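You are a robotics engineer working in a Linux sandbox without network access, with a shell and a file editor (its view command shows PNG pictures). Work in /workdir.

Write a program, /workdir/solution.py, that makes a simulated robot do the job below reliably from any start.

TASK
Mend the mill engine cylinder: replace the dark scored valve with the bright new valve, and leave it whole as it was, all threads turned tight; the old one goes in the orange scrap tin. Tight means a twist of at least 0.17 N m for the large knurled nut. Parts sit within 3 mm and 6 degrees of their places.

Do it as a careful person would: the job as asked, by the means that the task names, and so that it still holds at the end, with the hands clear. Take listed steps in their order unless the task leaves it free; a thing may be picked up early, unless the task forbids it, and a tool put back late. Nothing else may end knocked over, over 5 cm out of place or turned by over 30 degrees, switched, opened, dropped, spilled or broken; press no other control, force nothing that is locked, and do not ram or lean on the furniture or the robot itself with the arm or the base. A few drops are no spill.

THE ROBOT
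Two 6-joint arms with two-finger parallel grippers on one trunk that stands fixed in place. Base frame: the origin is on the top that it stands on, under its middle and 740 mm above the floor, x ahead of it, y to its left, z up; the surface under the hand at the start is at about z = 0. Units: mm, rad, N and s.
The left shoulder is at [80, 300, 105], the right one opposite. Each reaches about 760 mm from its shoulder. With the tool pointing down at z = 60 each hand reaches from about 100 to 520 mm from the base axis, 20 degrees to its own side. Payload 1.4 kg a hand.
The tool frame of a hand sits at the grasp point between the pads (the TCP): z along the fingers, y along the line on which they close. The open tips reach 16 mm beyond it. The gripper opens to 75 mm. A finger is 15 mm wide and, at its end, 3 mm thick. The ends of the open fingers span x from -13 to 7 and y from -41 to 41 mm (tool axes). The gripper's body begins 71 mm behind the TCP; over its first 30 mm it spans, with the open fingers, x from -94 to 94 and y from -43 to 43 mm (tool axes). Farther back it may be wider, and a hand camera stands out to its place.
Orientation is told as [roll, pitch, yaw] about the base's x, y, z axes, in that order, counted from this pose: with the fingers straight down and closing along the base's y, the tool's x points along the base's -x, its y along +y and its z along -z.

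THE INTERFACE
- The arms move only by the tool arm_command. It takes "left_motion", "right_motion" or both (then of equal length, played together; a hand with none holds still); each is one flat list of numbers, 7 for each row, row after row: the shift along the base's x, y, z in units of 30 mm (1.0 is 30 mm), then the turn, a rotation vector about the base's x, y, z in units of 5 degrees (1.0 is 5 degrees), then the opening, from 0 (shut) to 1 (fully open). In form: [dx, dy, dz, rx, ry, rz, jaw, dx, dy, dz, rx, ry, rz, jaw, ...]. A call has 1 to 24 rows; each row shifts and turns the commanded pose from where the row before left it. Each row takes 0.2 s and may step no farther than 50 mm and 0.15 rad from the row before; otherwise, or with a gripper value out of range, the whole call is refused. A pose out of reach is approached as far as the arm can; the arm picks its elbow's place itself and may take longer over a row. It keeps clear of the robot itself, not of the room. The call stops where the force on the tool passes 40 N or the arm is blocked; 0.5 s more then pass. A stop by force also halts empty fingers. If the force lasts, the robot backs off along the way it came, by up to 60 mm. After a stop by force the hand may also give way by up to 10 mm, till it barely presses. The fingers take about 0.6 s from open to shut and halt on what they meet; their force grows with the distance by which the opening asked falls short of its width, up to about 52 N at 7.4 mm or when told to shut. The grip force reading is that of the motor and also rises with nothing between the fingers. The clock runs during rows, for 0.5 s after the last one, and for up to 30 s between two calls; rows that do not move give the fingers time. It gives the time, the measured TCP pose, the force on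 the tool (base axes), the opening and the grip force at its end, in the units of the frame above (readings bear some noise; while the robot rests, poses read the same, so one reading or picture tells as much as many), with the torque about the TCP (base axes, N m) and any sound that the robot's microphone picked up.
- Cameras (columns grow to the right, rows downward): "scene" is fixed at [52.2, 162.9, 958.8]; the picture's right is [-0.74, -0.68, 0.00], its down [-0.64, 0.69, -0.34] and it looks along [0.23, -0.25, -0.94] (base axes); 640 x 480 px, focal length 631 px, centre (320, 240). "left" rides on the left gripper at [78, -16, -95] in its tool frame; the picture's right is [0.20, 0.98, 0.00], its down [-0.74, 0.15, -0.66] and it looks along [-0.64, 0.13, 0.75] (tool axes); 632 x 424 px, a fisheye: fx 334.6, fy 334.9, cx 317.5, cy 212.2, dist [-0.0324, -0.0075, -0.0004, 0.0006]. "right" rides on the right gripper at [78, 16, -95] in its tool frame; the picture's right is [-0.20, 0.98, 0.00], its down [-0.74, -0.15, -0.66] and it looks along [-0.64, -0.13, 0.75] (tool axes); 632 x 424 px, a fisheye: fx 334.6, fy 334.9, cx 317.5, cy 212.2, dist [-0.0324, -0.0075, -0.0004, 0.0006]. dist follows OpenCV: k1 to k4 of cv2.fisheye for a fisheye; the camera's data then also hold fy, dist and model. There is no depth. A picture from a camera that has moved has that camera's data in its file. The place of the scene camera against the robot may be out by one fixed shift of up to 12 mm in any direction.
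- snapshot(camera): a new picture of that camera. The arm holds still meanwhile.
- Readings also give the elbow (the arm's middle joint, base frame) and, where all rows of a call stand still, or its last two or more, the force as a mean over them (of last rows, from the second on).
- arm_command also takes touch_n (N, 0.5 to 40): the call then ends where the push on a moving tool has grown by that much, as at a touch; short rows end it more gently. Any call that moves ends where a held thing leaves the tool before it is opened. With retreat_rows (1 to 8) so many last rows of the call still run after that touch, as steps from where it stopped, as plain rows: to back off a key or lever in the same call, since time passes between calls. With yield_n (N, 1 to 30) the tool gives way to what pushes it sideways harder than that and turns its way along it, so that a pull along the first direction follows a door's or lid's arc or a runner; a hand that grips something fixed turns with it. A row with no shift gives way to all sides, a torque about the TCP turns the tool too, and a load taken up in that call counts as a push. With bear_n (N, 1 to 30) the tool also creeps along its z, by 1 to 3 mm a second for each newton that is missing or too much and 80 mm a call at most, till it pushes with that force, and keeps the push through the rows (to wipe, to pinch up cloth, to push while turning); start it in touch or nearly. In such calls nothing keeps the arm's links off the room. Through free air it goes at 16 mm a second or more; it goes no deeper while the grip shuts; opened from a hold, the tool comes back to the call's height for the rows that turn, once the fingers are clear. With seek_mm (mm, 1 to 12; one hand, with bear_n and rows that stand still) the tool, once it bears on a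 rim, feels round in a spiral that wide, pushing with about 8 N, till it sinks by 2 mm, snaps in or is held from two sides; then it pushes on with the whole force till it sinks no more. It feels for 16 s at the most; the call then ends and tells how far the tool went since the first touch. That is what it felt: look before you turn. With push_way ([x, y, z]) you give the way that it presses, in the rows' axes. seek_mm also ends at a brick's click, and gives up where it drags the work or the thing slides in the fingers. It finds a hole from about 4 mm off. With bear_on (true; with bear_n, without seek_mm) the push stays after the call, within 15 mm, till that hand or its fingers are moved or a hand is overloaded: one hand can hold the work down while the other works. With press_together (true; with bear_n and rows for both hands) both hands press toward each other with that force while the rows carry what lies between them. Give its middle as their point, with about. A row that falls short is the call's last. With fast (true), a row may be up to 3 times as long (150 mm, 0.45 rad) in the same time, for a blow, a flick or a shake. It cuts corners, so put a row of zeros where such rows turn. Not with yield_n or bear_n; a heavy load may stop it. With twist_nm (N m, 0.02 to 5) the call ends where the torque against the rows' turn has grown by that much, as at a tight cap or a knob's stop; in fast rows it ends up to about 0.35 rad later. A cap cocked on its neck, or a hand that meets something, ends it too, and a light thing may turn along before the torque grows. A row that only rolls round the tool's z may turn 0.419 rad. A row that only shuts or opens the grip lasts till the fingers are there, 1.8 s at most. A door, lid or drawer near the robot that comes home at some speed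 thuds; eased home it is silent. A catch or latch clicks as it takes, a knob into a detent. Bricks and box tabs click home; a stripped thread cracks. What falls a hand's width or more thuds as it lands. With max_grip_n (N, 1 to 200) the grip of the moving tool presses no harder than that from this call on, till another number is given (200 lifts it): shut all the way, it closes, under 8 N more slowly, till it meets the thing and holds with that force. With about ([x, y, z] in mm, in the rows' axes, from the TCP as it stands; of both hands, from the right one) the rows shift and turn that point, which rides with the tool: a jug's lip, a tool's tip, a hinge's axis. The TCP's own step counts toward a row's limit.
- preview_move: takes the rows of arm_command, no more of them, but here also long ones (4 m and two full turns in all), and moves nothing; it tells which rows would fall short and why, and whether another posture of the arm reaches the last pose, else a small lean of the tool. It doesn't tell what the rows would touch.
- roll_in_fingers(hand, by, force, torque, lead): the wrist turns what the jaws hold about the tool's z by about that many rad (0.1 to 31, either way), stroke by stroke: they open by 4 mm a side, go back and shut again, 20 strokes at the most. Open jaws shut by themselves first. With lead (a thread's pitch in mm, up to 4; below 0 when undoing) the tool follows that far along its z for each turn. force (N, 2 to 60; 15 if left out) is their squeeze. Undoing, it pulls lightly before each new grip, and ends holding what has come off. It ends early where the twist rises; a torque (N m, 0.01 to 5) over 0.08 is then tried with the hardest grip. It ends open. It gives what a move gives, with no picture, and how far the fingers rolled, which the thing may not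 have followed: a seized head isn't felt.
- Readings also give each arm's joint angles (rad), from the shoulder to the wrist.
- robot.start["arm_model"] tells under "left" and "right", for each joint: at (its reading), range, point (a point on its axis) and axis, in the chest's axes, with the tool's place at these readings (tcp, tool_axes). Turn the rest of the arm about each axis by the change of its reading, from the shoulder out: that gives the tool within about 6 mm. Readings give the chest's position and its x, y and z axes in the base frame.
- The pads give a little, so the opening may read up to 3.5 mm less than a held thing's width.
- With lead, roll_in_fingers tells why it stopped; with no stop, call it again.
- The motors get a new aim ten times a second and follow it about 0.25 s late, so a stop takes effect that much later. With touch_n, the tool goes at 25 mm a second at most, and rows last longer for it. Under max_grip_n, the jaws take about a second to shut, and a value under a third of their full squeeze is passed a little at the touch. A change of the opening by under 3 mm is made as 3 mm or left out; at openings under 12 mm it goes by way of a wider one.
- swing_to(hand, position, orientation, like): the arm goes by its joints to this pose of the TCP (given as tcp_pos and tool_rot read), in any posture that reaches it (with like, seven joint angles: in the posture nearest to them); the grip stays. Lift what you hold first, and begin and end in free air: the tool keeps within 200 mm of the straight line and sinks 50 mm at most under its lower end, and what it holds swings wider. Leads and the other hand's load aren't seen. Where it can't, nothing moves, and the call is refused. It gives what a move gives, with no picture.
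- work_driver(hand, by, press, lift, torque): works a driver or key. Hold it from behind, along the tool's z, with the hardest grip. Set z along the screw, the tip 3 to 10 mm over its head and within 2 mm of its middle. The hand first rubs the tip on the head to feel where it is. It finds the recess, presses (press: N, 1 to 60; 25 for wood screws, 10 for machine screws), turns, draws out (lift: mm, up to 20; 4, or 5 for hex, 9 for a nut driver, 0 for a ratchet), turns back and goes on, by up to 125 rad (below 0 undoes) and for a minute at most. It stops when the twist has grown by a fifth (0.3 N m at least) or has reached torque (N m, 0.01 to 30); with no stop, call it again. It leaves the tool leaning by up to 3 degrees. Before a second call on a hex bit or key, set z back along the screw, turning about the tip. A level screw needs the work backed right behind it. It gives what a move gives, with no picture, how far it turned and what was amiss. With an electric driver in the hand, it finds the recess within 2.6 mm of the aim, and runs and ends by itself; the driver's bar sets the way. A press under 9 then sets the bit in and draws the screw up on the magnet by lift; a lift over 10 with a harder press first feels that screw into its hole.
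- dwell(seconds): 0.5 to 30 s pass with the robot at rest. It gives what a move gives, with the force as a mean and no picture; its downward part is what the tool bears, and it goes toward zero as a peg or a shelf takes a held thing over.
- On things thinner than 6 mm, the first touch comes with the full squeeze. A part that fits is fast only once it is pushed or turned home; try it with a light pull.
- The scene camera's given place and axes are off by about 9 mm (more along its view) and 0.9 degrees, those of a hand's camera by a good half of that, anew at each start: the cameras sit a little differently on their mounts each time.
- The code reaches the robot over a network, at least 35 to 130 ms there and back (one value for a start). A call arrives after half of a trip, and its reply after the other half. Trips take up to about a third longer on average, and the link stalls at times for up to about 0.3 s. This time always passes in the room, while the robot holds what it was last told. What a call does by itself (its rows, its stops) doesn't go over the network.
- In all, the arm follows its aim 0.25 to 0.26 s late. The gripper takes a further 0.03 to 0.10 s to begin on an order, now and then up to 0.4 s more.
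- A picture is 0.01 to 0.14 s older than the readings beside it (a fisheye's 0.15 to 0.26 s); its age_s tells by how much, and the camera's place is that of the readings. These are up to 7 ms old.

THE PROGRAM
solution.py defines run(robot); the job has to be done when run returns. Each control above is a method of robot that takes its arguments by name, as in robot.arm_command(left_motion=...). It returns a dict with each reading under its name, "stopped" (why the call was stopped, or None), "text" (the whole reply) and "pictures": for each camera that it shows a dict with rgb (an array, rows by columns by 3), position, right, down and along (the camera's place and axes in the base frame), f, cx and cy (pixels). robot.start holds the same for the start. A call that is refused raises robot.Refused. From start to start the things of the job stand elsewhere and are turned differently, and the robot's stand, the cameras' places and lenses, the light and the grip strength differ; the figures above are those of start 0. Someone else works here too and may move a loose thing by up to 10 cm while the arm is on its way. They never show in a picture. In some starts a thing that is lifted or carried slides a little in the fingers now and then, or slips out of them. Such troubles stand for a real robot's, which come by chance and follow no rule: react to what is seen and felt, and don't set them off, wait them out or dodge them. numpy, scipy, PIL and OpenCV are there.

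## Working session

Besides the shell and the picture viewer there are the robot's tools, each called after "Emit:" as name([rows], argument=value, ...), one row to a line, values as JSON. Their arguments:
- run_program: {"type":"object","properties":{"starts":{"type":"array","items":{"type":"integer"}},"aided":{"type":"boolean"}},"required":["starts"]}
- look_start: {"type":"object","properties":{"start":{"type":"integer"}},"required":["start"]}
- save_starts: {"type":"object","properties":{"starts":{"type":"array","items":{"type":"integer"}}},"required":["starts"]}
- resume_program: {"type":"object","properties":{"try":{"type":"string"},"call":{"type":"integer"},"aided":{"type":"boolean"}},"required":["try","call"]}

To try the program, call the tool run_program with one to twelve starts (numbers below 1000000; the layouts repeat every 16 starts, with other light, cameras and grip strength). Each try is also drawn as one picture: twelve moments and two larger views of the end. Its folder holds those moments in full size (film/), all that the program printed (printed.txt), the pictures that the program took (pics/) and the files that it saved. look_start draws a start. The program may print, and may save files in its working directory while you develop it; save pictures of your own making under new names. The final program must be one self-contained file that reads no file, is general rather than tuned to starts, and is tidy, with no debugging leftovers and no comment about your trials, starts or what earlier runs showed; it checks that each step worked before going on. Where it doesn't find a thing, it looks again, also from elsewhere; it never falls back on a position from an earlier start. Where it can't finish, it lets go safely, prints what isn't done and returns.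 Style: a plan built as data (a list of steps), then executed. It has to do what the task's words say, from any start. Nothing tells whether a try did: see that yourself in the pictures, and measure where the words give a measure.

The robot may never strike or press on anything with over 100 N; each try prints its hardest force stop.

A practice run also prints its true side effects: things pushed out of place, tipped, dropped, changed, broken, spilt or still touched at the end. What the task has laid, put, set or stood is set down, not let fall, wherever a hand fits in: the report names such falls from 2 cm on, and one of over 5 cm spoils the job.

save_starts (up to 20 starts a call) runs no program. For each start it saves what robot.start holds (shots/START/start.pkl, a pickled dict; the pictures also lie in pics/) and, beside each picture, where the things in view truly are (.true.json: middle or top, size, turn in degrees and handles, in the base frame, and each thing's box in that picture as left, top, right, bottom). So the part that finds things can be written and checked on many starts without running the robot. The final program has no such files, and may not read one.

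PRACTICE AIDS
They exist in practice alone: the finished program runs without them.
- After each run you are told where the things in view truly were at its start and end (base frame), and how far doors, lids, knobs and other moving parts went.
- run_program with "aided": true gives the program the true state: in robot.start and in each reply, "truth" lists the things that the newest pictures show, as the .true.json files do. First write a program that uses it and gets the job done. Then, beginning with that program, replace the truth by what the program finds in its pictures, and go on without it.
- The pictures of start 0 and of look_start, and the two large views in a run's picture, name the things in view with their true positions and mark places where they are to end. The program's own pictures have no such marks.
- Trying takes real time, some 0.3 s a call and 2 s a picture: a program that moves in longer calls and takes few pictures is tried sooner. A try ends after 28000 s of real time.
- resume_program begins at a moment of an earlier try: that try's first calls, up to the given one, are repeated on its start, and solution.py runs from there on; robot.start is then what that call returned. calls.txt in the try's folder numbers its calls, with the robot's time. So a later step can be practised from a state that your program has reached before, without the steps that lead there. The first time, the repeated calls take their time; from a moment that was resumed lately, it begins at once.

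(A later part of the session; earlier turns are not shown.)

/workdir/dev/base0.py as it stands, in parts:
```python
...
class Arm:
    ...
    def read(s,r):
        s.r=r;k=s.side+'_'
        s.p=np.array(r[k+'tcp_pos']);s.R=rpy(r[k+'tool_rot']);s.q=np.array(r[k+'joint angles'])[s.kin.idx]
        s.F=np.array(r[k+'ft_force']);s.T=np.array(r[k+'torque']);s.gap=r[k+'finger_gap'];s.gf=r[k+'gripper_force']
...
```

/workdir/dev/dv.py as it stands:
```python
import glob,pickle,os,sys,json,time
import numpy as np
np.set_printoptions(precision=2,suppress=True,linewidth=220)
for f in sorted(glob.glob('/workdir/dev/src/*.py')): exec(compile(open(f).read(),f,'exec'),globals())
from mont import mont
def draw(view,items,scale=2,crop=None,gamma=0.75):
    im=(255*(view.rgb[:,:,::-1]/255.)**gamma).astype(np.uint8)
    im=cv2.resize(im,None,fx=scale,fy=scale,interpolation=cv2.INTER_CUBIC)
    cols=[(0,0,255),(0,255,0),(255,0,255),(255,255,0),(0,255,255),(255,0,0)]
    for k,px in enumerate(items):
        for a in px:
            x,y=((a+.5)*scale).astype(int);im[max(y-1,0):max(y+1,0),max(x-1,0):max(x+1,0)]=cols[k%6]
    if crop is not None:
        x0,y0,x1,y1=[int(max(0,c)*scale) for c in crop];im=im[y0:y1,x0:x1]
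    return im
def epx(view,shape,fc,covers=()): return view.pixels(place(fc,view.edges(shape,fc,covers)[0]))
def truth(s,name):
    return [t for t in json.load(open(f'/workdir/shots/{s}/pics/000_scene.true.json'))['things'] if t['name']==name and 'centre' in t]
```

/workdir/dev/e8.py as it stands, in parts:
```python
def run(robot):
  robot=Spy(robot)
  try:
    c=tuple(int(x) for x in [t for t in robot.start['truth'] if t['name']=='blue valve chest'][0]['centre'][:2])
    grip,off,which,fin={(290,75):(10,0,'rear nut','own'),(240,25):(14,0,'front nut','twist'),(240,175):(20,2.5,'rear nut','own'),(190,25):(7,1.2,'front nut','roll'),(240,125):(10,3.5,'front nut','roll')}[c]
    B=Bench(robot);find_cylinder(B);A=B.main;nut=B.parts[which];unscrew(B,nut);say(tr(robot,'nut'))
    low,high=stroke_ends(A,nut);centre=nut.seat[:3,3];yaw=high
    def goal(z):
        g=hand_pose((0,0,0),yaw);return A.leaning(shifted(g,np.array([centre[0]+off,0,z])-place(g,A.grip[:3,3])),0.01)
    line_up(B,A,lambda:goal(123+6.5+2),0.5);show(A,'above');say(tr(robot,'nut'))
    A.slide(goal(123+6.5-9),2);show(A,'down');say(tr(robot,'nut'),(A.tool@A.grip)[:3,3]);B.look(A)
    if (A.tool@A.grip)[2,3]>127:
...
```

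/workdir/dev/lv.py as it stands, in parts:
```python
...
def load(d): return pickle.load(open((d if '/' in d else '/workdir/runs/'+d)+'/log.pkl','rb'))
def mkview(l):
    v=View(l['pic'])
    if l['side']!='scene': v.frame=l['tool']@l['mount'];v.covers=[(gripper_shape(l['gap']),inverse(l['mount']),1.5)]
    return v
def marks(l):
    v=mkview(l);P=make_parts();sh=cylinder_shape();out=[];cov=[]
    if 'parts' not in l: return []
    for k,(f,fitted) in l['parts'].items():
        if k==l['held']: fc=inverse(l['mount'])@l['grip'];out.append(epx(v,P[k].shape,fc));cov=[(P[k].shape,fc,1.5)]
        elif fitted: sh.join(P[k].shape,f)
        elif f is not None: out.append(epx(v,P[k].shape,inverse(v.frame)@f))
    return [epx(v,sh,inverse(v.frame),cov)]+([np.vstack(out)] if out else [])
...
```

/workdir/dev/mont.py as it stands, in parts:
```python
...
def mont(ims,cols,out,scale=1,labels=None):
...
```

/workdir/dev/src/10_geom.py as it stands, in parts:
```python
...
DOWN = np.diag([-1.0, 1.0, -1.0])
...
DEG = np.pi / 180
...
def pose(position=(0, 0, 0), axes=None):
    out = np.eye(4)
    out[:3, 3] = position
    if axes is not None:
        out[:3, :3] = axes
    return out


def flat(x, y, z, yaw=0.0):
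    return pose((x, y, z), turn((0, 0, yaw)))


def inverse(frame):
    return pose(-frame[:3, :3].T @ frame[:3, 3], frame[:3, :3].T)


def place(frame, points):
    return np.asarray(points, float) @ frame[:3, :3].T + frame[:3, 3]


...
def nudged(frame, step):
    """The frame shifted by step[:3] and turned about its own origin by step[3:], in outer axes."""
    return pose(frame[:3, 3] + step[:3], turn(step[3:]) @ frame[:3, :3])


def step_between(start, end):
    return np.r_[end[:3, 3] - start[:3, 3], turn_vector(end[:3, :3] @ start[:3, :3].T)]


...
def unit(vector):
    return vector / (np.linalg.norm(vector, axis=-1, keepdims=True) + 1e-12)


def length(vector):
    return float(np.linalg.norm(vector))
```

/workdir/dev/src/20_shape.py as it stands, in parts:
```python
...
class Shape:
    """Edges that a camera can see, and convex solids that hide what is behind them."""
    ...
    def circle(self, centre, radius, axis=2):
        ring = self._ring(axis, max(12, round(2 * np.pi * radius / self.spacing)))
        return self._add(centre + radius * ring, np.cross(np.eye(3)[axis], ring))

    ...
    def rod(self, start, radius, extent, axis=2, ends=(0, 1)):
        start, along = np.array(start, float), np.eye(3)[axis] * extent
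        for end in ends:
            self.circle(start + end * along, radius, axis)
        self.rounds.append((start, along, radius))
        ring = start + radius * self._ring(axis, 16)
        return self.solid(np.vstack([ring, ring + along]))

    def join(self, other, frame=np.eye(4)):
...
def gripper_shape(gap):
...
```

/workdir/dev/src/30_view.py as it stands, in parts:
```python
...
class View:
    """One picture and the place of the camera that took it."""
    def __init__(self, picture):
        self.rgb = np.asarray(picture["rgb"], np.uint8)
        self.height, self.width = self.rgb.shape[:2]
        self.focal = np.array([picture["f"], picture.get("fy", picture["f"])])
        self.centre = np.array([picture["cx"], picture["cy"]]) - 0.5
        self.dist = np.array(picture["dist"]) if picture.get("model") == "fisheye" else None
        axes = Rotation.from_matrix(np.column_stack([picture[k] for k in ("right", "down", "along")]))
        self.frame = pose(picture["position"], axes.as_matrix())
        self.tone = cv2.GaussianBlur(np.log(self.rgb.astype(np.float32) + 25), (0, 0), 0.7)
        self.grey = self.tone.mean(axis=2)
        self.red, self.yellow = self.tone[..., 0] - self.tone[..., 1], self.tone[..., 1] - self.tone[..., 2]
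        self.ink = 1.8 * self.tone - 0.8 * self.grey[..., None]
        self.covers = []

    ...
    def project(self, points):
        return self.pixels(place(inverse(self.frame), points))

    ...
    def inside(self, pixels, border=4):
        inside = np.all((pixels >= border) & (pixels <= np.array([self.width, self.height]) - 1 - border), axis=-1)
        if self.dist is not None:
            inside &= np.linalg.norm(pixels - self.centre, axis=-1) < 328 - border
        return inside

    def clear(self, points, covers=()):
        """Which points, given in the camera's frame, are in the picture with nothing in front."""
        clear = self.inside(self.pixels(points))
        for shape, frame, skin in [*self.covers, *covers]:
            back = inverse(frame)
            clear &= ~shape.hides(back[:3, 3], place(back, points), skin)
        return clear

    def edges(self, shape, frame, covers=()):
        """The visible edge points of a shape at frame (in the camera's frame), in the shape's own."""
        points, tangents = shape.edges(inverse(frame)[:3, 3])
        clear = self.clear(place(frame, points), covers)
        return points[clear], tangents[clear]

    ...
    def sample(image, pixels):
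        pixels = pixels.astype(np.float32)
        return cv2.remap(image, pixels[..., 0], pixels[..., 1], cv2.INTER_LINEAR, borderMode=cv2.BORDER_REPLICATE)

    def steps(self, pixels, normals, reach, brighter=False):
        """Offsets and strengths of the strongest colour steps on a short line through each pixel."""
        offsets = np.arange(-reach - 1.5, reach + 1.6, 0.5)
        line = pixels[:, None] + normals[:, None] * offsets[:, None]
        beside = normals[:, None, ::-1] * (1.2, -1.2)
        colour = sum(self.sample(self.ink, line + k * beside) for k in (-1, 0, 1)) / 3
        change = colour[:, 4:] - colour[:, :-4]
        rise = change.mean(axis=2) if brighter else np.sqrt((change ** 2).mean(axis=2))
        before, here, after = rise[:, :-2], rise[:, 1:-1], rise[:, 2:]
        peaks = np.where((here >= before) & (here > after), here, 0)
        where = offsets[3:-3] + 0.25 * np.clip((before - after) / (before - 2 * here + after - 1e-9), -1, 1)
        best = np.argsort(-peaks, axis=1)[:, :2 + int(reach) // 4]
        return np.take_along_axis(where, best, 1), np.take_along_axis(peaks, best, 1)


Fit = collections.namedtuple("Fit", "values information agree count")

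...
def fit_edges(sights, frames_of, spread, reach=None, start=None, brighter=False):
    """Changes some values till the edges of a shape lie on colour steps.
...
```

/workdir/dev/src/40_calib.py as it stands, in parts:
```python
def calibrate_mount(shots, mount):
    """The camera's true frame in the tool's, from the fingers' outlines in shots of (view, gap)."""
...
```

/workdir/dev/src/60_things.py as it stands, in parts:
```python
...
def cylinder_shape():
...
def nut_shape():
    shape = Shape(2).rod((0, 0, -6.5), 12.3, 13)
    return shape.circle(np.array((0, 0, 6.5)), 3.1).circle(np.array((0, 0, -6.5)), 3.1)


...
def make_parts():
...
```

View /tmp/a.png

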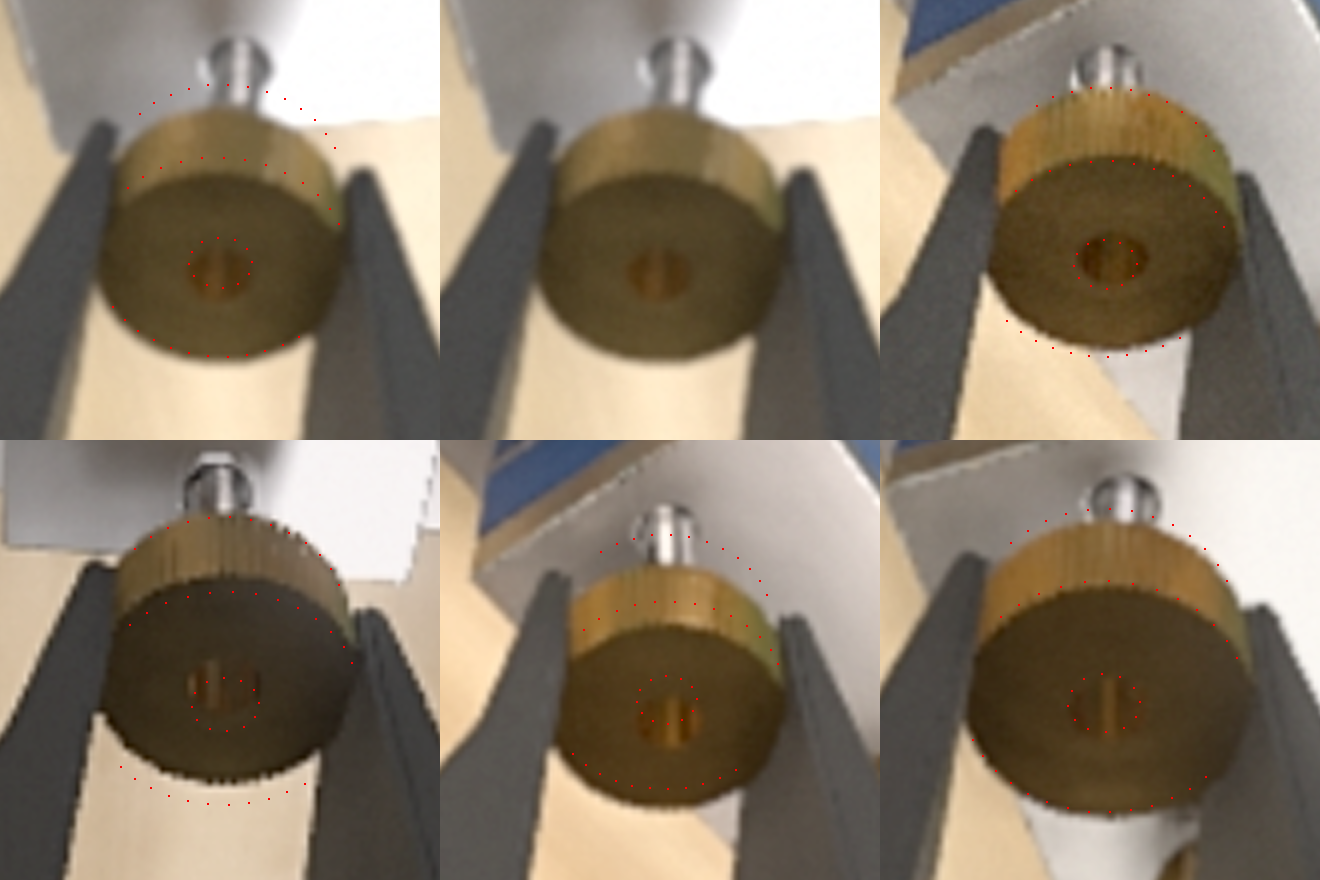

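```bash
cd /workdir/dev; cat c6.py; echo ------; cat fingba.py; echo -----; grep -n "shut" ../runs/011_start11/log.txt | cut -c1-200 | head -8; sed -n 16,34p ../runs/011_start0/log.txt | cut -c1-200
```

```text
from lv import *
P=make_parts()
def build(p,fitted):
    shape = Shape().box((-p['px'],-p['py'],12),(p['px'],p['py'],p['pz'])).join(Shape(6).box((-p['bx'],-p['b0'],0),(p['bx'],p['b1'],p['bz']))).oblong(39, 25, PORT_FACE)
    shape.solid(list(itertools.product((-39, 39), (-25, 25), (24, PORT_FACE))))
    shape.box((-p['fx'],-p['fy'],p['pz']),(p['fx'],p['fy'],p['fz']))
    shape.rod((-p['cx'],0,p['cz']),p['cr'],p['ct'],0).rod((p['cx']-p['ct'],0,p['cz']),p['cr'],p['ct'],0)
    shape.rod((p['cx'],0,p['cz']),p['gr'],p['gl'],0,ends=(1,)).rod((p['cx']+p['gl'],0,p['cz']),p['rr'],p['rl'],0,ends=(1,))
    for x in (-29,29): shape.rod((x,0,82),p['sr'],41,ends=())
    for k in fitted: shape.join(P[k].shape,P[k].frame)
    return shape
D=[];ALL=('rear nut','front nut','plate','chest','old valve')
for s in (5,7,9,13):
    for l in load(f'010_start{s}'):
        if 'parts' in l: D.append([mkview(l),ALL])
Wi=inverse(flat(290,75,0,-np.pi/2))
for l in load('009_start2'):
    n=l['n']
    if n in (96,98,101,143,145,149,184,186,188,190,193,195):
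        v=mkview(l);v.frame=Wi@v.frame;D.append([v,('plate','chest') if n<105 else ('chest',) if n<150 else ('old valve',)])
p=dict(px=78,py=52,pz=26,bx=270,b0=70,b1=180,bz=12,fx=35.6,fy=32,fz=30,cx=46.8,cz=56.3,cr=25.5,ct=6.8,gr=8,gl=10,rr=3,rl=22,sr=2.7)
def score(p,keep=False):
    S={f:build(p,f) for f in set(d[1] for d in D)};t=0
    for d in D:
        v,f=d
        fit=fit_edges([(v,functools.partial(v.edges,S[f]))],lambda x:[inverse(nudged(v.frame,x))],[2,2,2,.5*DEG,.5*DEG,.5*DEG],10 if keep else 2)
        if keep: v.frame=nudged(v.frame,fit.values)
        t+=(fit.agree-0.3)*fit.count
    return t
score(p,True)
for it,st in enumerate((1.5,0.7,0.35)):
    for k in p:
        c=[(score({**p,k:max(1,p[k]+d*st)}),d*st) for d in ((-2,-1,0,1,2) if it==0 else (-1,0,1))];p[k]=round(p[k]+max(c)[1],2)
    print(p,score(p,True),flush=True)
ims=[]
for i in (1,9,12,-6,-2,-4):
    v,f=D[i];ims.append(draw(v,[epx(v,build(p,f),inverse(v.frame))],1.6,(150,0,480,260)))
mont(ims,3,'/tmp/a.png')
------
from fingfit import *
from scipy.sparse import lil_matrix
NOM={'left':(np.array([[0.2029, 0.9792, 0],[-0.7386, 0.153, -0.6566],[-0.643, 0.1333, 0.7542]]).T,np.array([77.5,-16,-95.])),
     'right':(np.array([[-0.2029, 0.9792, 0],[-0.7386, -0.153, -0.6566],[-0.643, -0.1333, 0.7542]]).T,np.array([77.5,16,-95.]))}
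NOM={k:(Rot.from_matrix(v[0]).as_matrix(),v[1]) for k,v in NOM.items()}
V=np.array([[3.8,1.4,14],[3.4,0,14.5],[-5,0,15],[4,6,-13],[3.5,22.5,-52],[4,22.5,-61],[4,2.5,-61],[-45,2,-61]],float)
EDG=[(0,3,8,.1,.9),(3,4,14,.07,.9),(4,5,3,.3,.9),(7,2,20,.15,.95),(2,1,4,.25,.8),(1,0,1,.5,.5)]
keys=sorted(cams);X=np.zeros((len(keys),6))
def pts(V,gap):
    P=[];T=[];S=[]
    for sg in (-1,1):
        W=(V+[0,gap/2,0])*[1,sg,1]
        for a,b,n,u0,u1 in EDG:
            for u in np.linspace(u0,u1,n): P.append(W[a]+(W[b]-W[a])*u);T.append((W[b]-W[a])/np.linalg.norm(W[b]-W[a]));S.append(sg)
    return np.array(P),np.array(T),np.array(S)
def cam(key,x):
    R,t=NOM[key[1]];return rv(np.radians(x[3:]))@R,t+x[:3]
def uv(c,key,x,P):
    R,t=cam(key,x);return proj(c,(P-t)@R)
G=[cv2.GaussianBlur(np.log(o[1]['rgb'].astype(np.float32).mean(2)+25),(0,0),0.7) for o in obs]
def normals(c,key,x,P,T,S):
    u=uv(c,key,x,P);t=uv(c,key,x,P+T*0.1)-u;t/=np.linalg.norm(t,axis=1)[:,None]
    return u,np.stack([t[:,1],-t[:,0]],1)*S[:,None]
def prof(g,u,n,L):
    s=np.arange(-L-1,L+1.1,0.5);Q=(u[:,None]+n[:,None]*s[None,:,None]).astype(np.float32)
    v=cv2.remap(g,Q[...,0],Q[...,1],cv2.INTER_LINEAR,borderMode=cv2.BORDER_REPLICATE)
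    return s[2:-2],v[:,4:]-v[:,:-4]
# coarse
for i,k in enumerate(keys):
    j=[n for n,o in enumerate(obs) if o[0]==k][0];_,c,gap=obs[j];P,T,S=pts(V,gap);g=cv2.GaussianBlur(G[j],(0,0),1.5)
    best=(-9,None)
    _,n=normals(c,k,np.zeros(6),P,T,S)
    for dx in np.arange(-9,9.1,1.5):
      for dy in np.arange(-9,9.1,1):
        for dz in np.arange(-9,9.1,1.5):
            x=np.array([dx,dy,dz,0,0,0]);u=uv(c,k,x,P)
            a=np.clip((u+2*n).round().astype(int),0,[631,423]);b=np.clip((u-2*n).round().astype(int),0,[631,423])
            sc=np.clip(g[a[:,1],a[:,0]]-g[b[:,1],b[:,0]],-.4,.4).mean()
            if sc>best[0]: best=(sc,x)
    X[i]=best[1]
for L in (8,5,3,2,2):
    M=[]
    for j,(k,c,gap) in enumerate(obs):
        P,T,S=pts(V,gap);u,n=normals(c,k,X[keys.index(k)],P,T,S);s,d=prof(G[j],u,n,L)
        b=d[:,1:-1].argmax(1)+1;ii=np.arange(len(b));d0,d1,d2=d[ii,b-1],d[ii,b],d[ii,b+1]
        off=s[b]+0.25*np.clip((d0-d2)/(d0-2*d1+d2-1e-9),-1,1);w=(d1>0.12)&(d1>=d0)&(d1>=d2)&(u[:,1]<350)
        if gap<10: w&=~np.tile(np.concatenate([[e[0] in(7,2)]*e[2] for e in EDG]),2)
        M.append((u+n*off[:,None],w*1.0))
    V0=V.copy();nv=V.size
    def res(z):
        W=z[:nv].reshape(-1,3);Y=z[nv:].reshape(-1,6);r=[];cache={}
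        for (k,c,gap),(m,w) in zip(obs,M):
            if gap not in cache: cache[gap]=pts(W,gap)
            u,n=normals(c,k,Y[keys.index(k)],*cache[gap]);r.append(((u-m)*n).sum(1)*w/0.4)
        return np.concatenate(r+[(Y/[3,3,3,.35,.35,.35]).ravel(),(W-V0).ravel()/3,[W[1,1]/.3,W[2,1]/.3,(W[7,2]+61)/.1]])
    z=np.r_[V.ravel(),X.ravel()];npt=len(M[0][1])
    for it in range(5):
        r=res(z);J=np.zeros((len(r),len(z)))
        for a in range(nv):
            e=z.copy();e[a]+=1e-3;J[:,a]=(res(e)-r)/1e-3
        own=np.r_[np.repeat([keys.index(o[0]) for o in obs],npt),np.repeat(np.arange(len(keys)),6)]
        for a in range(6):
            e=z.copy();e[nv+a::6]+=1e-3;d=(res(e)-r)/1e-3;J[np.arange(len(own)),nv+own*6+a]=d[:len(own)]
        w=np.ones(len(r));nm=npt*len(obs);w[:nm]=1/(1+(r[:nm]/(L/2))**2)
        z=z-np.linalg.solve(J.T@(J*w[:,None]),J.T@(w*r))
    V=z[:nv].reshape(-1,3);X=z[nv:].reshape(-1,6);rr=r[:nm][r[:nm]!=0]*.4
    print(L,np.median(np.abs(rr)),len(rr)/nm)
print(V);print('mean',X.mean(0),'std',X.std(0))
rep=np.array([cams[k][1]-NOM[k[1]][1] for k in keys]);print([np.corrcoef(rep[:,a],X[:,a])[0,1] for a in range(3)])
for k in keys:
    if k[0] in(0,1,10,15):print(k,X[keys.index(k)])
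ims=[]
for j in (0,1,len(obs)-20,len(obs)-12):
    k,c,gap=obs[j];P,T,S=pts(V,gap);u=uv(c,k,X[keys.index(k)],P);im=cv2.resize(c['rgb'][:,:,::-1].copy(),None,fx=2,fy=2)
    for a in u: cv2.circle(im,tuple(((a+.5)*2).astype(int)),1,(0,0,255),-1)
    ims.append(im[260:,100:1160])
mont(ims,2,'/tmp/a.png',0.65)
-----
29:#92 t=133 shut p [ 30.39  -2.14 135.39] z [ 0.22 -0.54] yaw 129.5 F [ 0.3 -0.6  0.4] T [-0.03 -0.03 -0.03] gap 23.4 52.1
32:#96 t=140 shut p [ 28.39   0.54 133.47] z [-0.19 -0.23] yaw 130.6 F [ 0.1 -1.7  0.9] T [0.16 0.14 0.01] gap 23.4 51.7
37:#102 t=150 shut p [ 28.18   0.64 133.47] z [-0.19 -0.23] yaw 130.5 F [-0.5  0.  -0.6] T [-0.01 -0.02 -0.01] gap 24.4 6.0
40:#106 t=158 shut p [ 28.61   0.15 133.38] z [-0.14 -0.11] yaw 130.6 F [ 0.7 -0.1  1.1] T [ 0.01 -0.01 -0.01] gap 24.7 5.4
44:#111 t=168 shut p [ 28.33   0.41 131.81] z [-0.28  0.  ] yaw 130.3 F [-0.4 -0.7 -0.2] T [-0.01 -0.04  0.01] gap 24.2 6.2
47:#115 t=176 shut p [ 28.23   0.5  131.88] z [-0.04 -0.09] yaw 130.4 F [ 0.6 -1.7  0.8] T [ 0.05  0.09 -0.02] gap 24.2 4.8
50:#119 t=185 shut p [ 28.03   0.5  131.8 ] z [-0.19 -0.08] yaw 130.6 F [-0.7 -0.6 -0.5] T [-0.01  0.   -0.04] gap 24.2 6.3
53:#123 t=193 shut p [ 28.44   0.2  130.81] z [-0.19  0.  ] yaw 130.5 F [-0.3 -2.4  1.2] T [0.01 0.01 0.  ] gap 24.2 6.7
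   look #64 t=107 l 0.64 at [ 29.3   0.  152.8] moved [ 2.  -0.2  1.2] [  4.  -7.  10.  27.  38. -41.] [235.09  31.02  -1.57] held 0.76 [ 0.   0.6 12.3] [0.3 0.4]
[('nut', [240.0, 54.0, 118.0], -90.0, 0), ('nut', [238.0, -6.0, 143.0], -73.0, 1)]
   look #65 t=107 l 0.64 at [ 29.4   0.  152.8] moved [0. 0. 0.] [  4.  -8.  12.  27.  38. -38.] [234.81  31.32  -1.57] held 0.83 [-1.1  0.9 13.5] [1.5 0.4]
   look #73 t=114 l 0.63 at [ 30.1  -1.  145. ] moved [ 0.1 -0.6 -0.6] [  5.  -8.  13.  26.  36. -39.] [234.74  31.27  -1.57] held 0.87 [-1.5  0.9 14. ] [1.7 0.4]
#79 t=119 above p [ 30.45  -0.27 145.51] z [0.04 0.06] yaw 137.2 F [-0.4  0.5 -1.1] T [-0.01 -0.05  0.02] gap 23.4 52.0
[('nut', [240.0, 54.0, 118.0], -90.0, 0), ('nut', [238.0, -7.0, 137.0], -73.0, 1)]
#80 t=121 down p [ 30.53  -0.11 138.48] z [0.16 0.03] yaw 137.2 F [0.8 0.1 5.8] T [ 0.06 -0.02  0.03] gap 23.4 52.3
[('nut', [240.0, 54.0, 118.0], -90.0, 0), ('nut', [238.0, -7.0, 130.0], -73.0, 1)] [ 28.86   0.24 124.46]
   look #81 t=121 l 0.63 at [ 30.2   0.1 138.9] moved [-0.3  0.2  0.4] [  5. -10.  14.  27.  39. -38.] [234.76  31.46  -1.57] held 0.85 [-1.4  0.9 13.9] [1.6 0.3]
#82 t=124 turned p [ 31.81   1.04 140.36] z [1.24 0.7 ] yaw -80.5 F [ 0.1 -0.3  1.3] T [0.01 0.03 0.03] gap 23.4 52.3
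[('nut', [240.0, 54.0, 118.0], -90.0, 0), ('nut', [244.0, -5.0, 130.0], 69.0, 2)]
   look #85 t=127 l 0.63 at [ 29.2  -0.1 134. ] moved [ 0.4 -0.3 -0.4] [  6.  -6.  11.  28.  38. -39.] [234.77  31.11  -1.57]
#86 t=129 shut p [ 28.92  -0.15 133.1 ] z [ 0.18 -0.26] yaw 137.3 F [ 0.  -0.8 -0.7] T [ 0.06  0.01 -0.01] gap 23.9 51.6
#87 t=131 turned p [ 30.53   0.48 134.31] z [0.5  0.25] yaw -80.3 F [ 0.2 -2.   1.2] T [-0.01  0.03  0.02] gap 23.9 52.2
[('nut', [240.0, 54.0, 118.0], -90.0, 0), ('nut', [235.0, -5.0, 125.0], -114.0, 49)]
#90 t=137 shut p [ 27.99  -1.5  133.68] z [-0.26 -0.15] yaw 137.5 F [ 1.1 -1.  -0.5] T [0.05 0.01 0.  ] gap 25.2 52.4
#91 t=139 turned p [ 32.86   3.06 134.58] z [1.01 1.18] yaw -80.4 F [-0.1  0.3  0.1] T [-0.03 -0.03  0.03] gap 25.0 51.6
[('nut', [240.0, 54.0, 118.0], -90.0, 0), ('nut', [248.0, -5.0, 125.0], 36.0, 44)]
pull True
```

```bash
cd /workdir/dev; cat > /tmp/v.py <<'E'
import sys;sys.path.insert(0,'/workdir/dev')
from lv import *
ims=[]
for r,x in zip('011_start2 011_start0 011_start15'.split(),(-29,29,-29)):
    L=load(r);k=[i for i,l in enumerate(L) if l.get('held')][0]
    for l in (L[k-1],):
        v=mkview(l);c=v.project(np.array([x,0,118.5])).astype(int)
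        print(l['n'],l['tool'][:3,3],l['mount'][:3,3],v.focal,v.dist)
        ims.append(draw(v,marks(l),4,(c[0]-62,c[1]-70,c[0]+62,c[1]+50)))
        ims.append(draw(v,[],4,(c[0]-62,c[1]-70,c[0]+62,c[1]+50)))
mont(ims[::2]+ims[1::2],3,'/tmp/a.png')
E
python /tmp/v.py
```

```text
21 [-30.08   0.36 130.46] [ 80.21 -11.29 -96.81] [334.6 334.9] [-0.03 -0.01 -0.    0.  ]
21 [ 28.91  -0.16 129.91] [ 80.43 -18.66 -97.12] [334.6 334.9] [-0.03 -0.01 -0.    0.  ]
21 [-30.46   0.1  132.06] [ 72.72 -18.   -92.33] [334.6 334.9] [-0.03 -0.01 -0.    0.  ]
```

View /tmp/a.png

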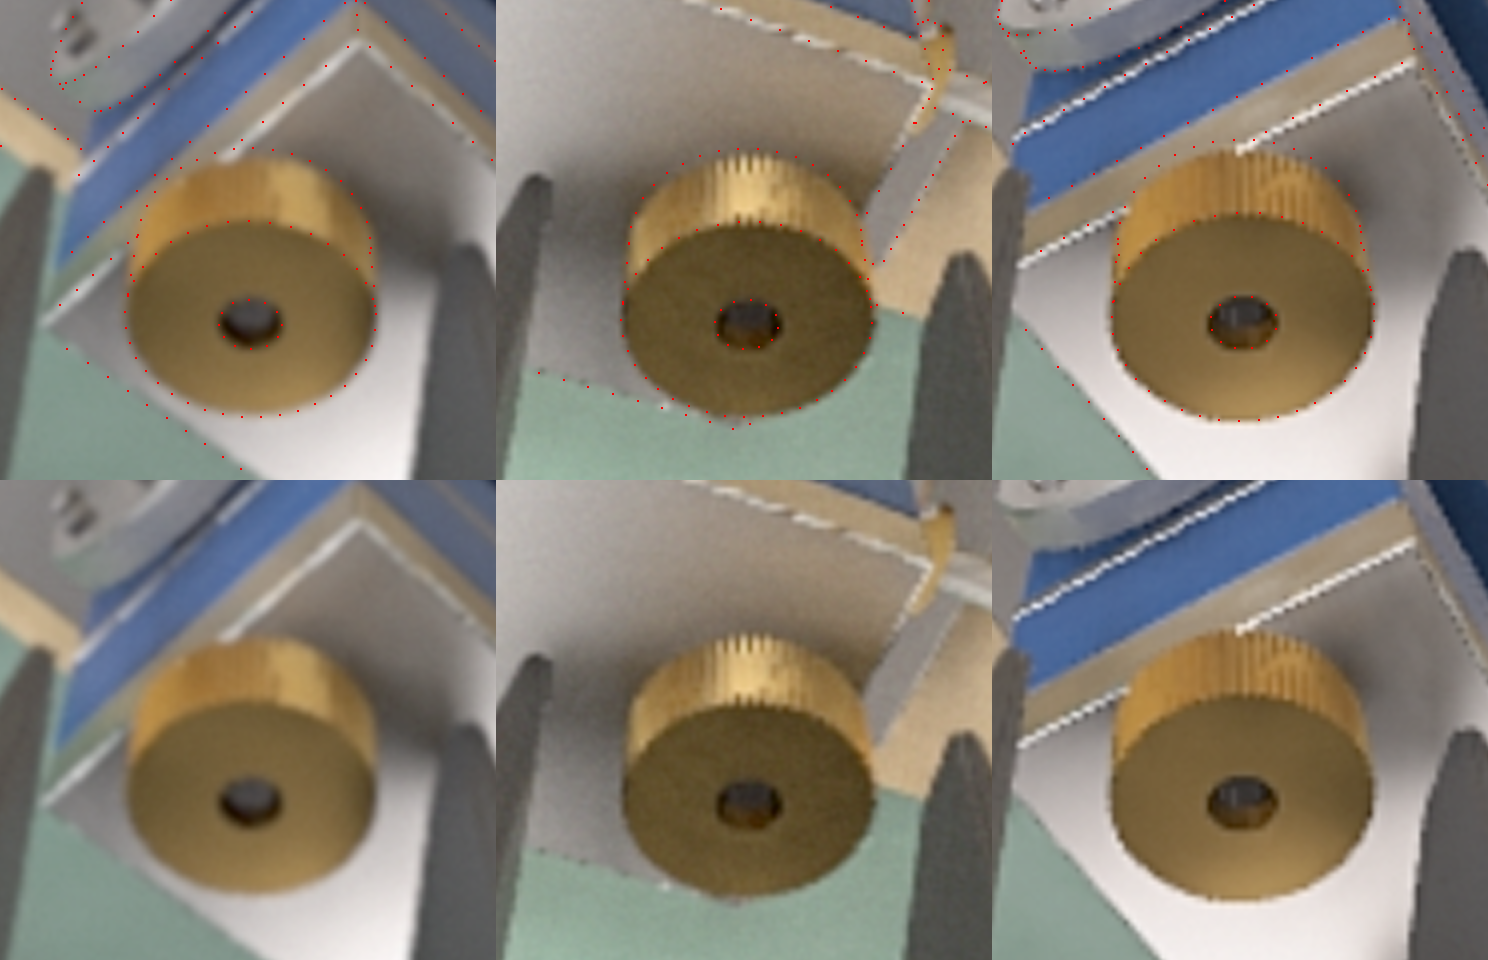

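```bash
cd /workdir/dev; python - <<'E'
import re
s=open('src/30_view.py').read()
old=s[s.index("        colour = sum(self.sample(self.ink"):s.index("Fit = coll")]
new='''        colour = sum(self.sample(self.light, line + k * beside) for k in (-1, 0, 1)) / 3
        change, level = colour[:, 4:] - colour[:, :-4], (colour[:, 4:] + colour[:, :-4]).mean(axis=2) / 2
        change = 1.8 * change - 0.8 * change.mean(axis=2, keepdims=True)
        rise = change.mean(axis=2) if brighter else np.sqrt((change ** 2).mean(axis=2))
        before, here, after = rise[:, :-2], rise[:, 1:-1], rise[:, 2:]
        peaks = np.where((here >= before) & (here > after), here / level[:, 1:-1], 0)
        where = offsets[3:-3] + 0.25 * np.clip((before - after) / (before - 2 * here + after - 1e-9), -1, 1)
        best = np.argsort(-peaks, axis=1)[:, :2 + int(reach) // 4]
        return np.take_along_axis(where, best, 1), np.take_along_axis(peaks, best, 1)


'''
s=s.replace(old,new)
s=s.replace("        self.tone = cv2.GaussianBlur(np.log(self.rgb.astype(np.float32) + 25), (0, 0), 0.7)\n","        self.light = cv2.GaussianBlur(self.rgb.astype(np.float32) + 25, (0, 0), 0.7)\n        self.tone = np.log(self.light)\n")
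open('src/30_view.py','w').write(s)
E
cat > c7.py <<'E'
from lv import *
P=make_parts()
for r in '011_start2 011_start0 011_start15 011_start11 011_start1'.split():
    L=load(r)
    cyl=[t for t in L[0]['truth'] if t['name']=='blue valve chest'] or [t for l in L for t in (l['truth'] or []) if t['name']=='blue valve chest']
    Wi=inverse(flat(*cyl[0]['centre'][:2],0,-np.pi/2))
    shots=[(View(l['pic']),l['gap']) for l in L[:3]]
    m,a=calibrate_mount(shots,L[0]['mount']);print(r,'mount change',step_between(L[3]['mount'],m)*[1,1,1,57,57,57],a)
    for l in L:
        if not l.get('held'): continue
        v=mkview(l);v.covers=[(gripper_shape(l['gap']),inverse(m),1.5)]
        nuts=[place(Wi,t['centre']) for t in l['truth'] if 'nut' in t['name']]
        nut=max(nuts,key=lambda c:c[2])
        sh=cylinder_shape()
        for k,(f,fitted) in l['parts'].items():
            if fitted: sh.join(P[k].shape,f)
        cov=[(nut_shape(),inverse(l['mount'])@l['grip'],1.5)]
        f=fit_edges([(v,lambda fr:v.edges(sh,fr,cov))],lambda x:[inverse(nudged(v.frame,x))],[2,2,2,.5*DEG,.5*DEG,.5*DEG],6)
        cam=nudged(v.frame,f.values);tool=cam@inverse(m)
        g=pose((0,0,11),DOWN);out=[]
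        for sp in ([5,.5,5,.7*DEG,3*DEG,.7*DEG],[5,.5,5,.3*DEG,.5*DEG,.3*DEG]):
            f2=fit_edges([(v,functools.partial(v.edges,nut_shape()))],lambda x:[inverse(m)@nudged(g,x)],sp)
            out+=[nudged(g,f2.values)[:3,3],f2.values[3:5]/DEG,round(f2.agree,2)]
        print(l['n'],'cam moved',f.values[:3],'%.2f'%f.agree,'true grip',place(inverse(tool),nut),'fit',*out)
E
python c7.py
```

```text
011_start2 mount change [ 0.38 -0.1  -0.22 -0.02 -0.22 -0.03] 0.9135697161973668
69 cam moved [ 0.33 -0.04  0.26] 0.67 true grip [-2.03  0.13 10.59] fit [-5.11  0.49 14.83] [ 0.12 -2.23] 0.76 [-3.29  0.26 12.85] [ 0.06 -0.21] 0.64
70 cam moved [ 0.48 -0.06  0.11] 0.70 true grip [-1.52  0.21 11.11] fit [-4.95  0.47 14.65] [ 0.09 -2.04] 0.75 [-3.1   0.23 12.65] [ 0.06 -0.1 ] 0.64
76 cam moved [ 0.33 -0.06  0.05] 0.73 true grip [-1.26 -0.26 11.47] fit [-4.98  0.45 14.68] [ 0.19 -2.21] 0.78 [-3.24  0.25 12.79] [ 0.04 -0.24] 0.67
83 cam moved [ 0.27 -0.3  -0.22] 0.71 true grip [-1.88  0.9  12.3 ] fit [-5.07  0.43 14.79] [ 0.13 -2.18] 0.74 [-3.29  0.22 12.85] [ 0.04 -0.2 ] 0.61
91 cam moved [ 0.33 -0.03  0.17] 0.72 true grip [-1.42  0.17 11.22] fit [-4.88  0.44 14.57] [ 0.2  -2.11] 0.8 [-3.85  0.31 13.46] [ 0.03 -0.43] 0.71
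011_start0 mount change [ 0.2  -0.03 -0.13 -0.03 -0.11  0.01] 0.8295943230688844
64 cam moved [ 0.36 -0.08  0.09] 0.63 true grip [2.44 0.52 9.68] fit [-0.8   0.74 12.73] [ 0.07 -1.8 ] 0.82 [ 0.59  0.46 11.16] [ 0.05 -0.17] 0.74
65 cam moved [ 0.32 -0.1   0.09] 0.63 true grip [2.42 0.54 9.7 ] fit [-0.7   0.74 12.61] [ 0.06 -1.75] 0.83 [ 0.56  0.46 11.2 ] [ 0.04 -0.21] 0.75
73 cam moved [ 0.2  -0.09  0.1 ] 0.62 true grip [2.55 0.26 8.9 ] fit [-0.69  0.68 12.59] [ 0.11 -1.62] 0.83 [ 0.28  0.48 11.5 ] [ 0.02 -0.21] 0.77
81 cam moved [ 0.22 -0.08 -0.03] 0.62 true grip [2.59 0.44 8.65] fit [-0.51  0.66 12.37] [ 0.05 -1.41] 0.82 [ 0.32  0.47 11.44] [ 0.01 -0.25] 0.77
011_start15 mount change [ 0.15 -0.1  -0.12 -0.04 -0.1  -0.02] 0.7571411317043983
66 cam moved [0.01 0.1  0.33] 0.81 true grip [-0.18 -0.48 15.6 ] fit [-2.63  0.67 16.97] [-0.02 -3.01] 0.74 [-0.42  0.14 14.35] [ 0.01 -0.11] 0.59
67 cam moved [0.02 0.06 0.28] 0.80 true grip [-0.24 -0.56 15.58] fit [-2.63  0.66 16.98] [-0.04 -2.99] 0.74 [-0.42  0.14 14.35] [ 0.01 -0.11] 0.59
75 cam moved [-0.02 -0.02  0.21] 0.77 true grip [-0.14 -0.2  15.26] fit [-2.19  0.58 16.43] [-0.04 -2.46] 0.77 [-0.49  0.18 14.43] [-0.   -0.19] 0.63
83 cam moved [-0.03 -0.05  0.22] 0.75 true grip [-0.61 -0.5  15.02] fit [-2.28  0.59 16.54] [-0.04 -2.64] 0.74 [-0.51  0.18 14.46] [-0.01 -0.18] 0.61
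87 cam moved [-0.01 -0.03  0.18] 0.74 true grip [-0.06  0.1  14.9 ] fit [-2.34  0.59 16.62] [-0.04 -2.63] 0.72 [-0.55  0.19 14.51] [ 0.   -0.17] 0.58
95 cam moved [-0.02 -0.05  0.25] 0.73 true grip [-0.49 -0.31 14.7 ] fit [-1.94  0.58 16.14] [-0.14 -2.05] 0.73 [-0.64  0.16 14.62] [-0.   -0.27] 0.62
97 cam moved [-0.13 -0.1   0.34] 0.71 true grip [-0.44 -0.34 14.62] fit [-2.11  0.59 16.33] [-0.09 -2.62] 0.74 [-0.49  0.14 14.42] [ 0.   -0.28] 0.59
011_start11 mount change [ 0.25 -0.08 -0.14 -0.04 -0.13 -0.  ] 0.8270175087054761
67 cam moved [ 0.19 -0.03  0.32] 0.64 true grip [-2.02  0.68  9.53] fit [-4.06  0.8  11.88] [-0.05 -2.7 ] 0.78 [-1.93  0.31  9.44] [ 0.01 -0.2 ] 0.63
68 cam moved [ 0.2  -0.03  0.29] 0.63 true grip [-2.01  0.7   9.54] fit [-4.03  0.79 11.85] [-0.05 -2.7 ] 0.78 [-1.75  0.27  9.24] [ 0.01 -0.14] 0.63
76 cam moved [ 0.32 -0.07  0.15] 0.65 true grip [-2.36  0.64  9.78] fit [-3.93  0.8  11.73] [-0.  -2.5] 0.74 [-1.8   0.29  9.28] [ 0.02 -0.12] 0.6
83 cam moved [ 0.33 -0.05  0.17] 0.66 true grip [-1.8   0.03  9.14] fit [-4.    0.79 11.8 ] [-0.01 -2.65] 0.76 [-1.79  0.27  9.29] [ 0.02 -0.16] 0.6
87 cam moved [ 0.18 -0.08  0.08] 0.66 true grip [-2.05  0.93  9.91] fit [-3.92  0.72 11.68] [ 0.   -2.66] 0.76 [-1.68  0.19  9.11] [ 0.03 -0.17] 0.63
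011_start1 mount change [ 0.23 -0.11 -0.17 -0.05 -0.15 -0.02] 0.8772949890515528
68 cam moved [0.4  0.07 0.55] 0.68 true grip [0.11 0.4  9.52] fit [-1.25  0.46 11.31] [-0.07 -2.49] 0.72 [0.37 0.21 9.36] [ 0.03 -0.16] 0.58
69 cam moved [0.35 0.08 0.43] 0.68 true grip [0.09 0.44 8.5 ] fit [-1.19  0.48 11.22] [-0.02 -2.48] 0.74 [0.39 0.21 9.33] [ 0.04 -0.15] 0.6
77 cam moved [0.33 0.01 0.11] 0.67 true grip [ 0.3  -0.29  9.74] fit [-1.1   0.43 11.16] [ 0.   -2.28] 0.74 [0.52 0.14 9.23] [ 0.07 -0.01] 0.66
84 cam moved [0.37 0.03 0.09] 0.67 true grip [0.26 0.32 8.78] fit [-0.87  0.39 10.87] [ 0.03 -1.93] 0.74 [0.32 0.2  9.43] [ 0.06 -0.19] 0.64
```

```bash
cd /workdir/dev; cat > c8.py <<'E'
from lv import *
P=make_parts();D=[]
for r in '011_start2 011_start0 011_start15 011_start11 011_start1'.split():
    L=load(r)
    cyl=[t for l in L for t in (l['truth'] or []) if t['name']=='blue valve chest']
    Wi=inverse(flat(*cyl[0]['centre'][:2],0,-np.pi/2))
    m,a=calibrate_mount([(View(l['pic']),l['gap']) for l in L[:3]],L[0]['mount'])
    G=[];V=[]
    for l in L:
        if not l.get('held'): continue
        v=mkview(l);v.covers=[(gripper_shape(l['gap']),inverse(m),1.5)]
        nut=max([place(Wi,t['centre']) for t in l['truth'] if 'nut' in t['name']],key=lambda c:c[2])
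        sh=cylinder_shape()
        for k,(f,fitted) in l['parts'].items():
            if fitted: sh.join(P[k].shape,f)
        cov=[(nut_shape(),inverse(l['mount'])@l['grip'],1.5)]
        f=fit_edges([(v,lambda fr:v.edges(sh,fr,cov))],lambda x:[inverse(nudged(v.frame,x))],[2,2,2,.5*DEG,.5*DEG,.5*DEG],6)
        G.append(place(inverse(nudged(v.frame,f.values)@inverse(m)),nut));V.append(v)
    D.append((m,V[:3],np.mean(G,0)))
def mk(r,b,rb,rh):
    s=Shape(2).circle(np.array((0,0,6.5)),r).circle(np.array((0,0,-b)),rb).circle(np.array((0,0,6.5)),rh)
    return s.rod((0,0,-b),rb,b+6.5,ends=())
for r,b,rb in [(12.3,6.5,12.3),(12.3,6,12.3),(12.3,5.5,12.3),(12.3,7,12.3),(12.1,6.5,12.1),(12.1,6,12.1),(12.1,7,12.1),(12.0,6.5,12.0),(11.9,6.5,11.9),(12.2,6.5,12.2),(12.2,7,12.2),(12.0,6.5,12.3)]:
    sh=mk(r,b,rb,3.2);o=[]
    for m,V,t in D:
        g=pose(t,DOWN);oo=[]
        for v in V:
            f=fit_edges([(v,functools.partial(v.edges,sh))],lambda x:[inverse(m)@nudged(g,x)],[5,.5,5,.3*DEG,3*DEG,.3*DEG],6)
            f2=fit_edges([(v,functools.partial(v.edges,sh))],lambda x:[inverse(m)@nudged(g,x)],[5,.5,5,.1*DEG,.1*DEG,.3*DEG],6)
            oo.append([f.values[0],f.values[2],f.values[4]/DEG,f.agree,f2.values[0],f2.values[2],f2.agree])
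        o.append(np.mean(oo,0))
    print(r,b,rb,np.mean(o,0),np.std(o,0))
E
python c8.py
```

```text
12.3 6.5 12.3 [-2.51  2.67 -2.45  0.79 -0.77  0.65  0.65] [0.77 0.72 0.44 0.04 0.77 0.92 0.06]
12.3 6 12.3 [-1.9   1.97 -1.76  0.81 -0.88  0.78  0.72] [0.67 0.61 0.45 0.04 0.83 0.95 0.07]
12.3 5.5 12.3 [-1.23  1.19 -1.02  0.82 -0.81  0.71  0.79] [0.6  0.55 0.46 0.04 0.68 0.73 0.06]
12.3 7 12.3 [-2.83  3.04 -2.81  0.75 -0.4   0.23  0.62] [0.79 0.74 0.58 0.03 0.8  0.89 0.05]
12.1 6.5 12.1 [-1.49  1.31 -2.66  0.78  0.69 -1.2   0.64] [0.71 0.69 0.5  0.04 0.73 0.85 0.06]
12.1 6 12.1 [-0.9   0.62 -2.02  0.8   0.22 -0.67  0.7 ] [0.64 0.61 0.48 0.04 0.78 0.98 0.07]
12.1 7 12.1 [-1.85  1.72 -3.08  0.74  0.78 -1.31  0.62] [0.7  0.69 0.58 0.04 0.7  0.79 0.05]
12.0 6.5 12.0 [-1.01  0.66 -2.84  0.77  0.92 -1.57  0.63] [0.72 0.72 0.49 0.04 0.73 0.97 0.06]
11.9 6.5 11.9 [-0.57  0.05 -3.04  0.77  1.1  -1.9   0.62] [0.73 0.78 0.47 0.05 1.05 1.31 0.05]
12.2 6.5 12.2 [-1.94  1.91 -2.49  0.78 -0.36  0.08  0.65] [0.72 0.67 0.51 0.04 0.91 1.12 0.06]
12.2 7 12.2 [-2.27  2.29 -2.85  0.74  0.18 -0.52  0.62] [0.7  0.67 0.58 0.03 0.76 0.86 0.05]
12.0 6.5 12.3 [-1.91  1.69 -3.83  0.76  1.37 -2.08  0.6 ] [0.75 0.77 0.46 0.04 0.7  0.83 0.05]
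```

```bash
cd /workdir/dev; sed -i 's/^for r,b,rb in .*/for r,b,rb in [(12.3,5,12.3),(12.3,4.7,12.3),(12.3,4.4,12.3),(12.2,5,12.2),(12.2,4.7,12.2),(12.2,5.2,12.2)]:/' c8.py; python c8.py; cat > /tmp/v.py <<'E'
import sys;sys.path.insert(0,'/workdir/dev')
from lv import *
ims=[]
for r in '010_start5 010_start7 010_start9 010_start13 011_start15 011_start1'.split():
    L=load(r);best=[]
    for l in L:
        if 'parts' not in l or l['held']: continue
        v=mkview(l)
        for x in (-29,29):
            p=np.array([x,0,118.5]);d=v.frame[:3,3]-p
            if v.clear(place(inverse(v.frame),p[None]))[0] and v.inside(v.project(p),30): best.append((unit(d)[2]+length(d)/2000,l['n'],x,l))
    _,n,x,l=min(best,key=lambda b:b[0]);v=mkview(l);c=v.project(np.array([x,0,118.5])).astype(int);print(r,n,_)
    ims.append(draw(v,[],6,(c[0]-40,c[1]-35,c[0]+40,c[1]+35)))
mont(ims,3,'/tmp/a.png')
E
python /tmp/v.py
```

```text
12.3 5 12.3 [-0.51  0.37 -0.21  0.83 -0.44  0.28  0.82] [0.54 0.5  0.47 0.05 0.63 0.64 0.04]
12.3 4.7 12.3 [-0.06 -0.16  0.29  0.83 -0.17 -0.03  0.82] [0.49 0.48 0.48 0.05 0.61 0.63 0.04]
12.3 4.4 12.3 [ 0.4  -0.68  0.8   0.83  0.09 -0.33  0.81] [0.45 0.45 0.51 0.05 0.59 0.63 0.03]
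12.2 5 12.2 [-0.04 -0.27 -0.36  0.83  0.08 -0.41  0.82] [0.51 0.49 0.49 0.04 0.58 0.62 0.04]
12.2 4.7 12.2 [ 0.4  -0.77  0.13  0.83  0.34 -0.71  0.83] [0.46 0.45 0.5  0.04 0.57 0.6  0.03]
12.2 5.2 12.2 [-0.31  0.04 -0.67  0.82 -0.08 -0.22  0.81] [0.52 0.49 0.5  0.04 0.6  0.64 0.05]
010_start5 10 0.6662755141624839
010_start7 10 0.6525614904665975
010_start9 16 0.5975481637990487
010_start13 10 0.6273617079527013
011_start15 11 0.8477568865922968
011_start1 16 0.8766697706519091
```

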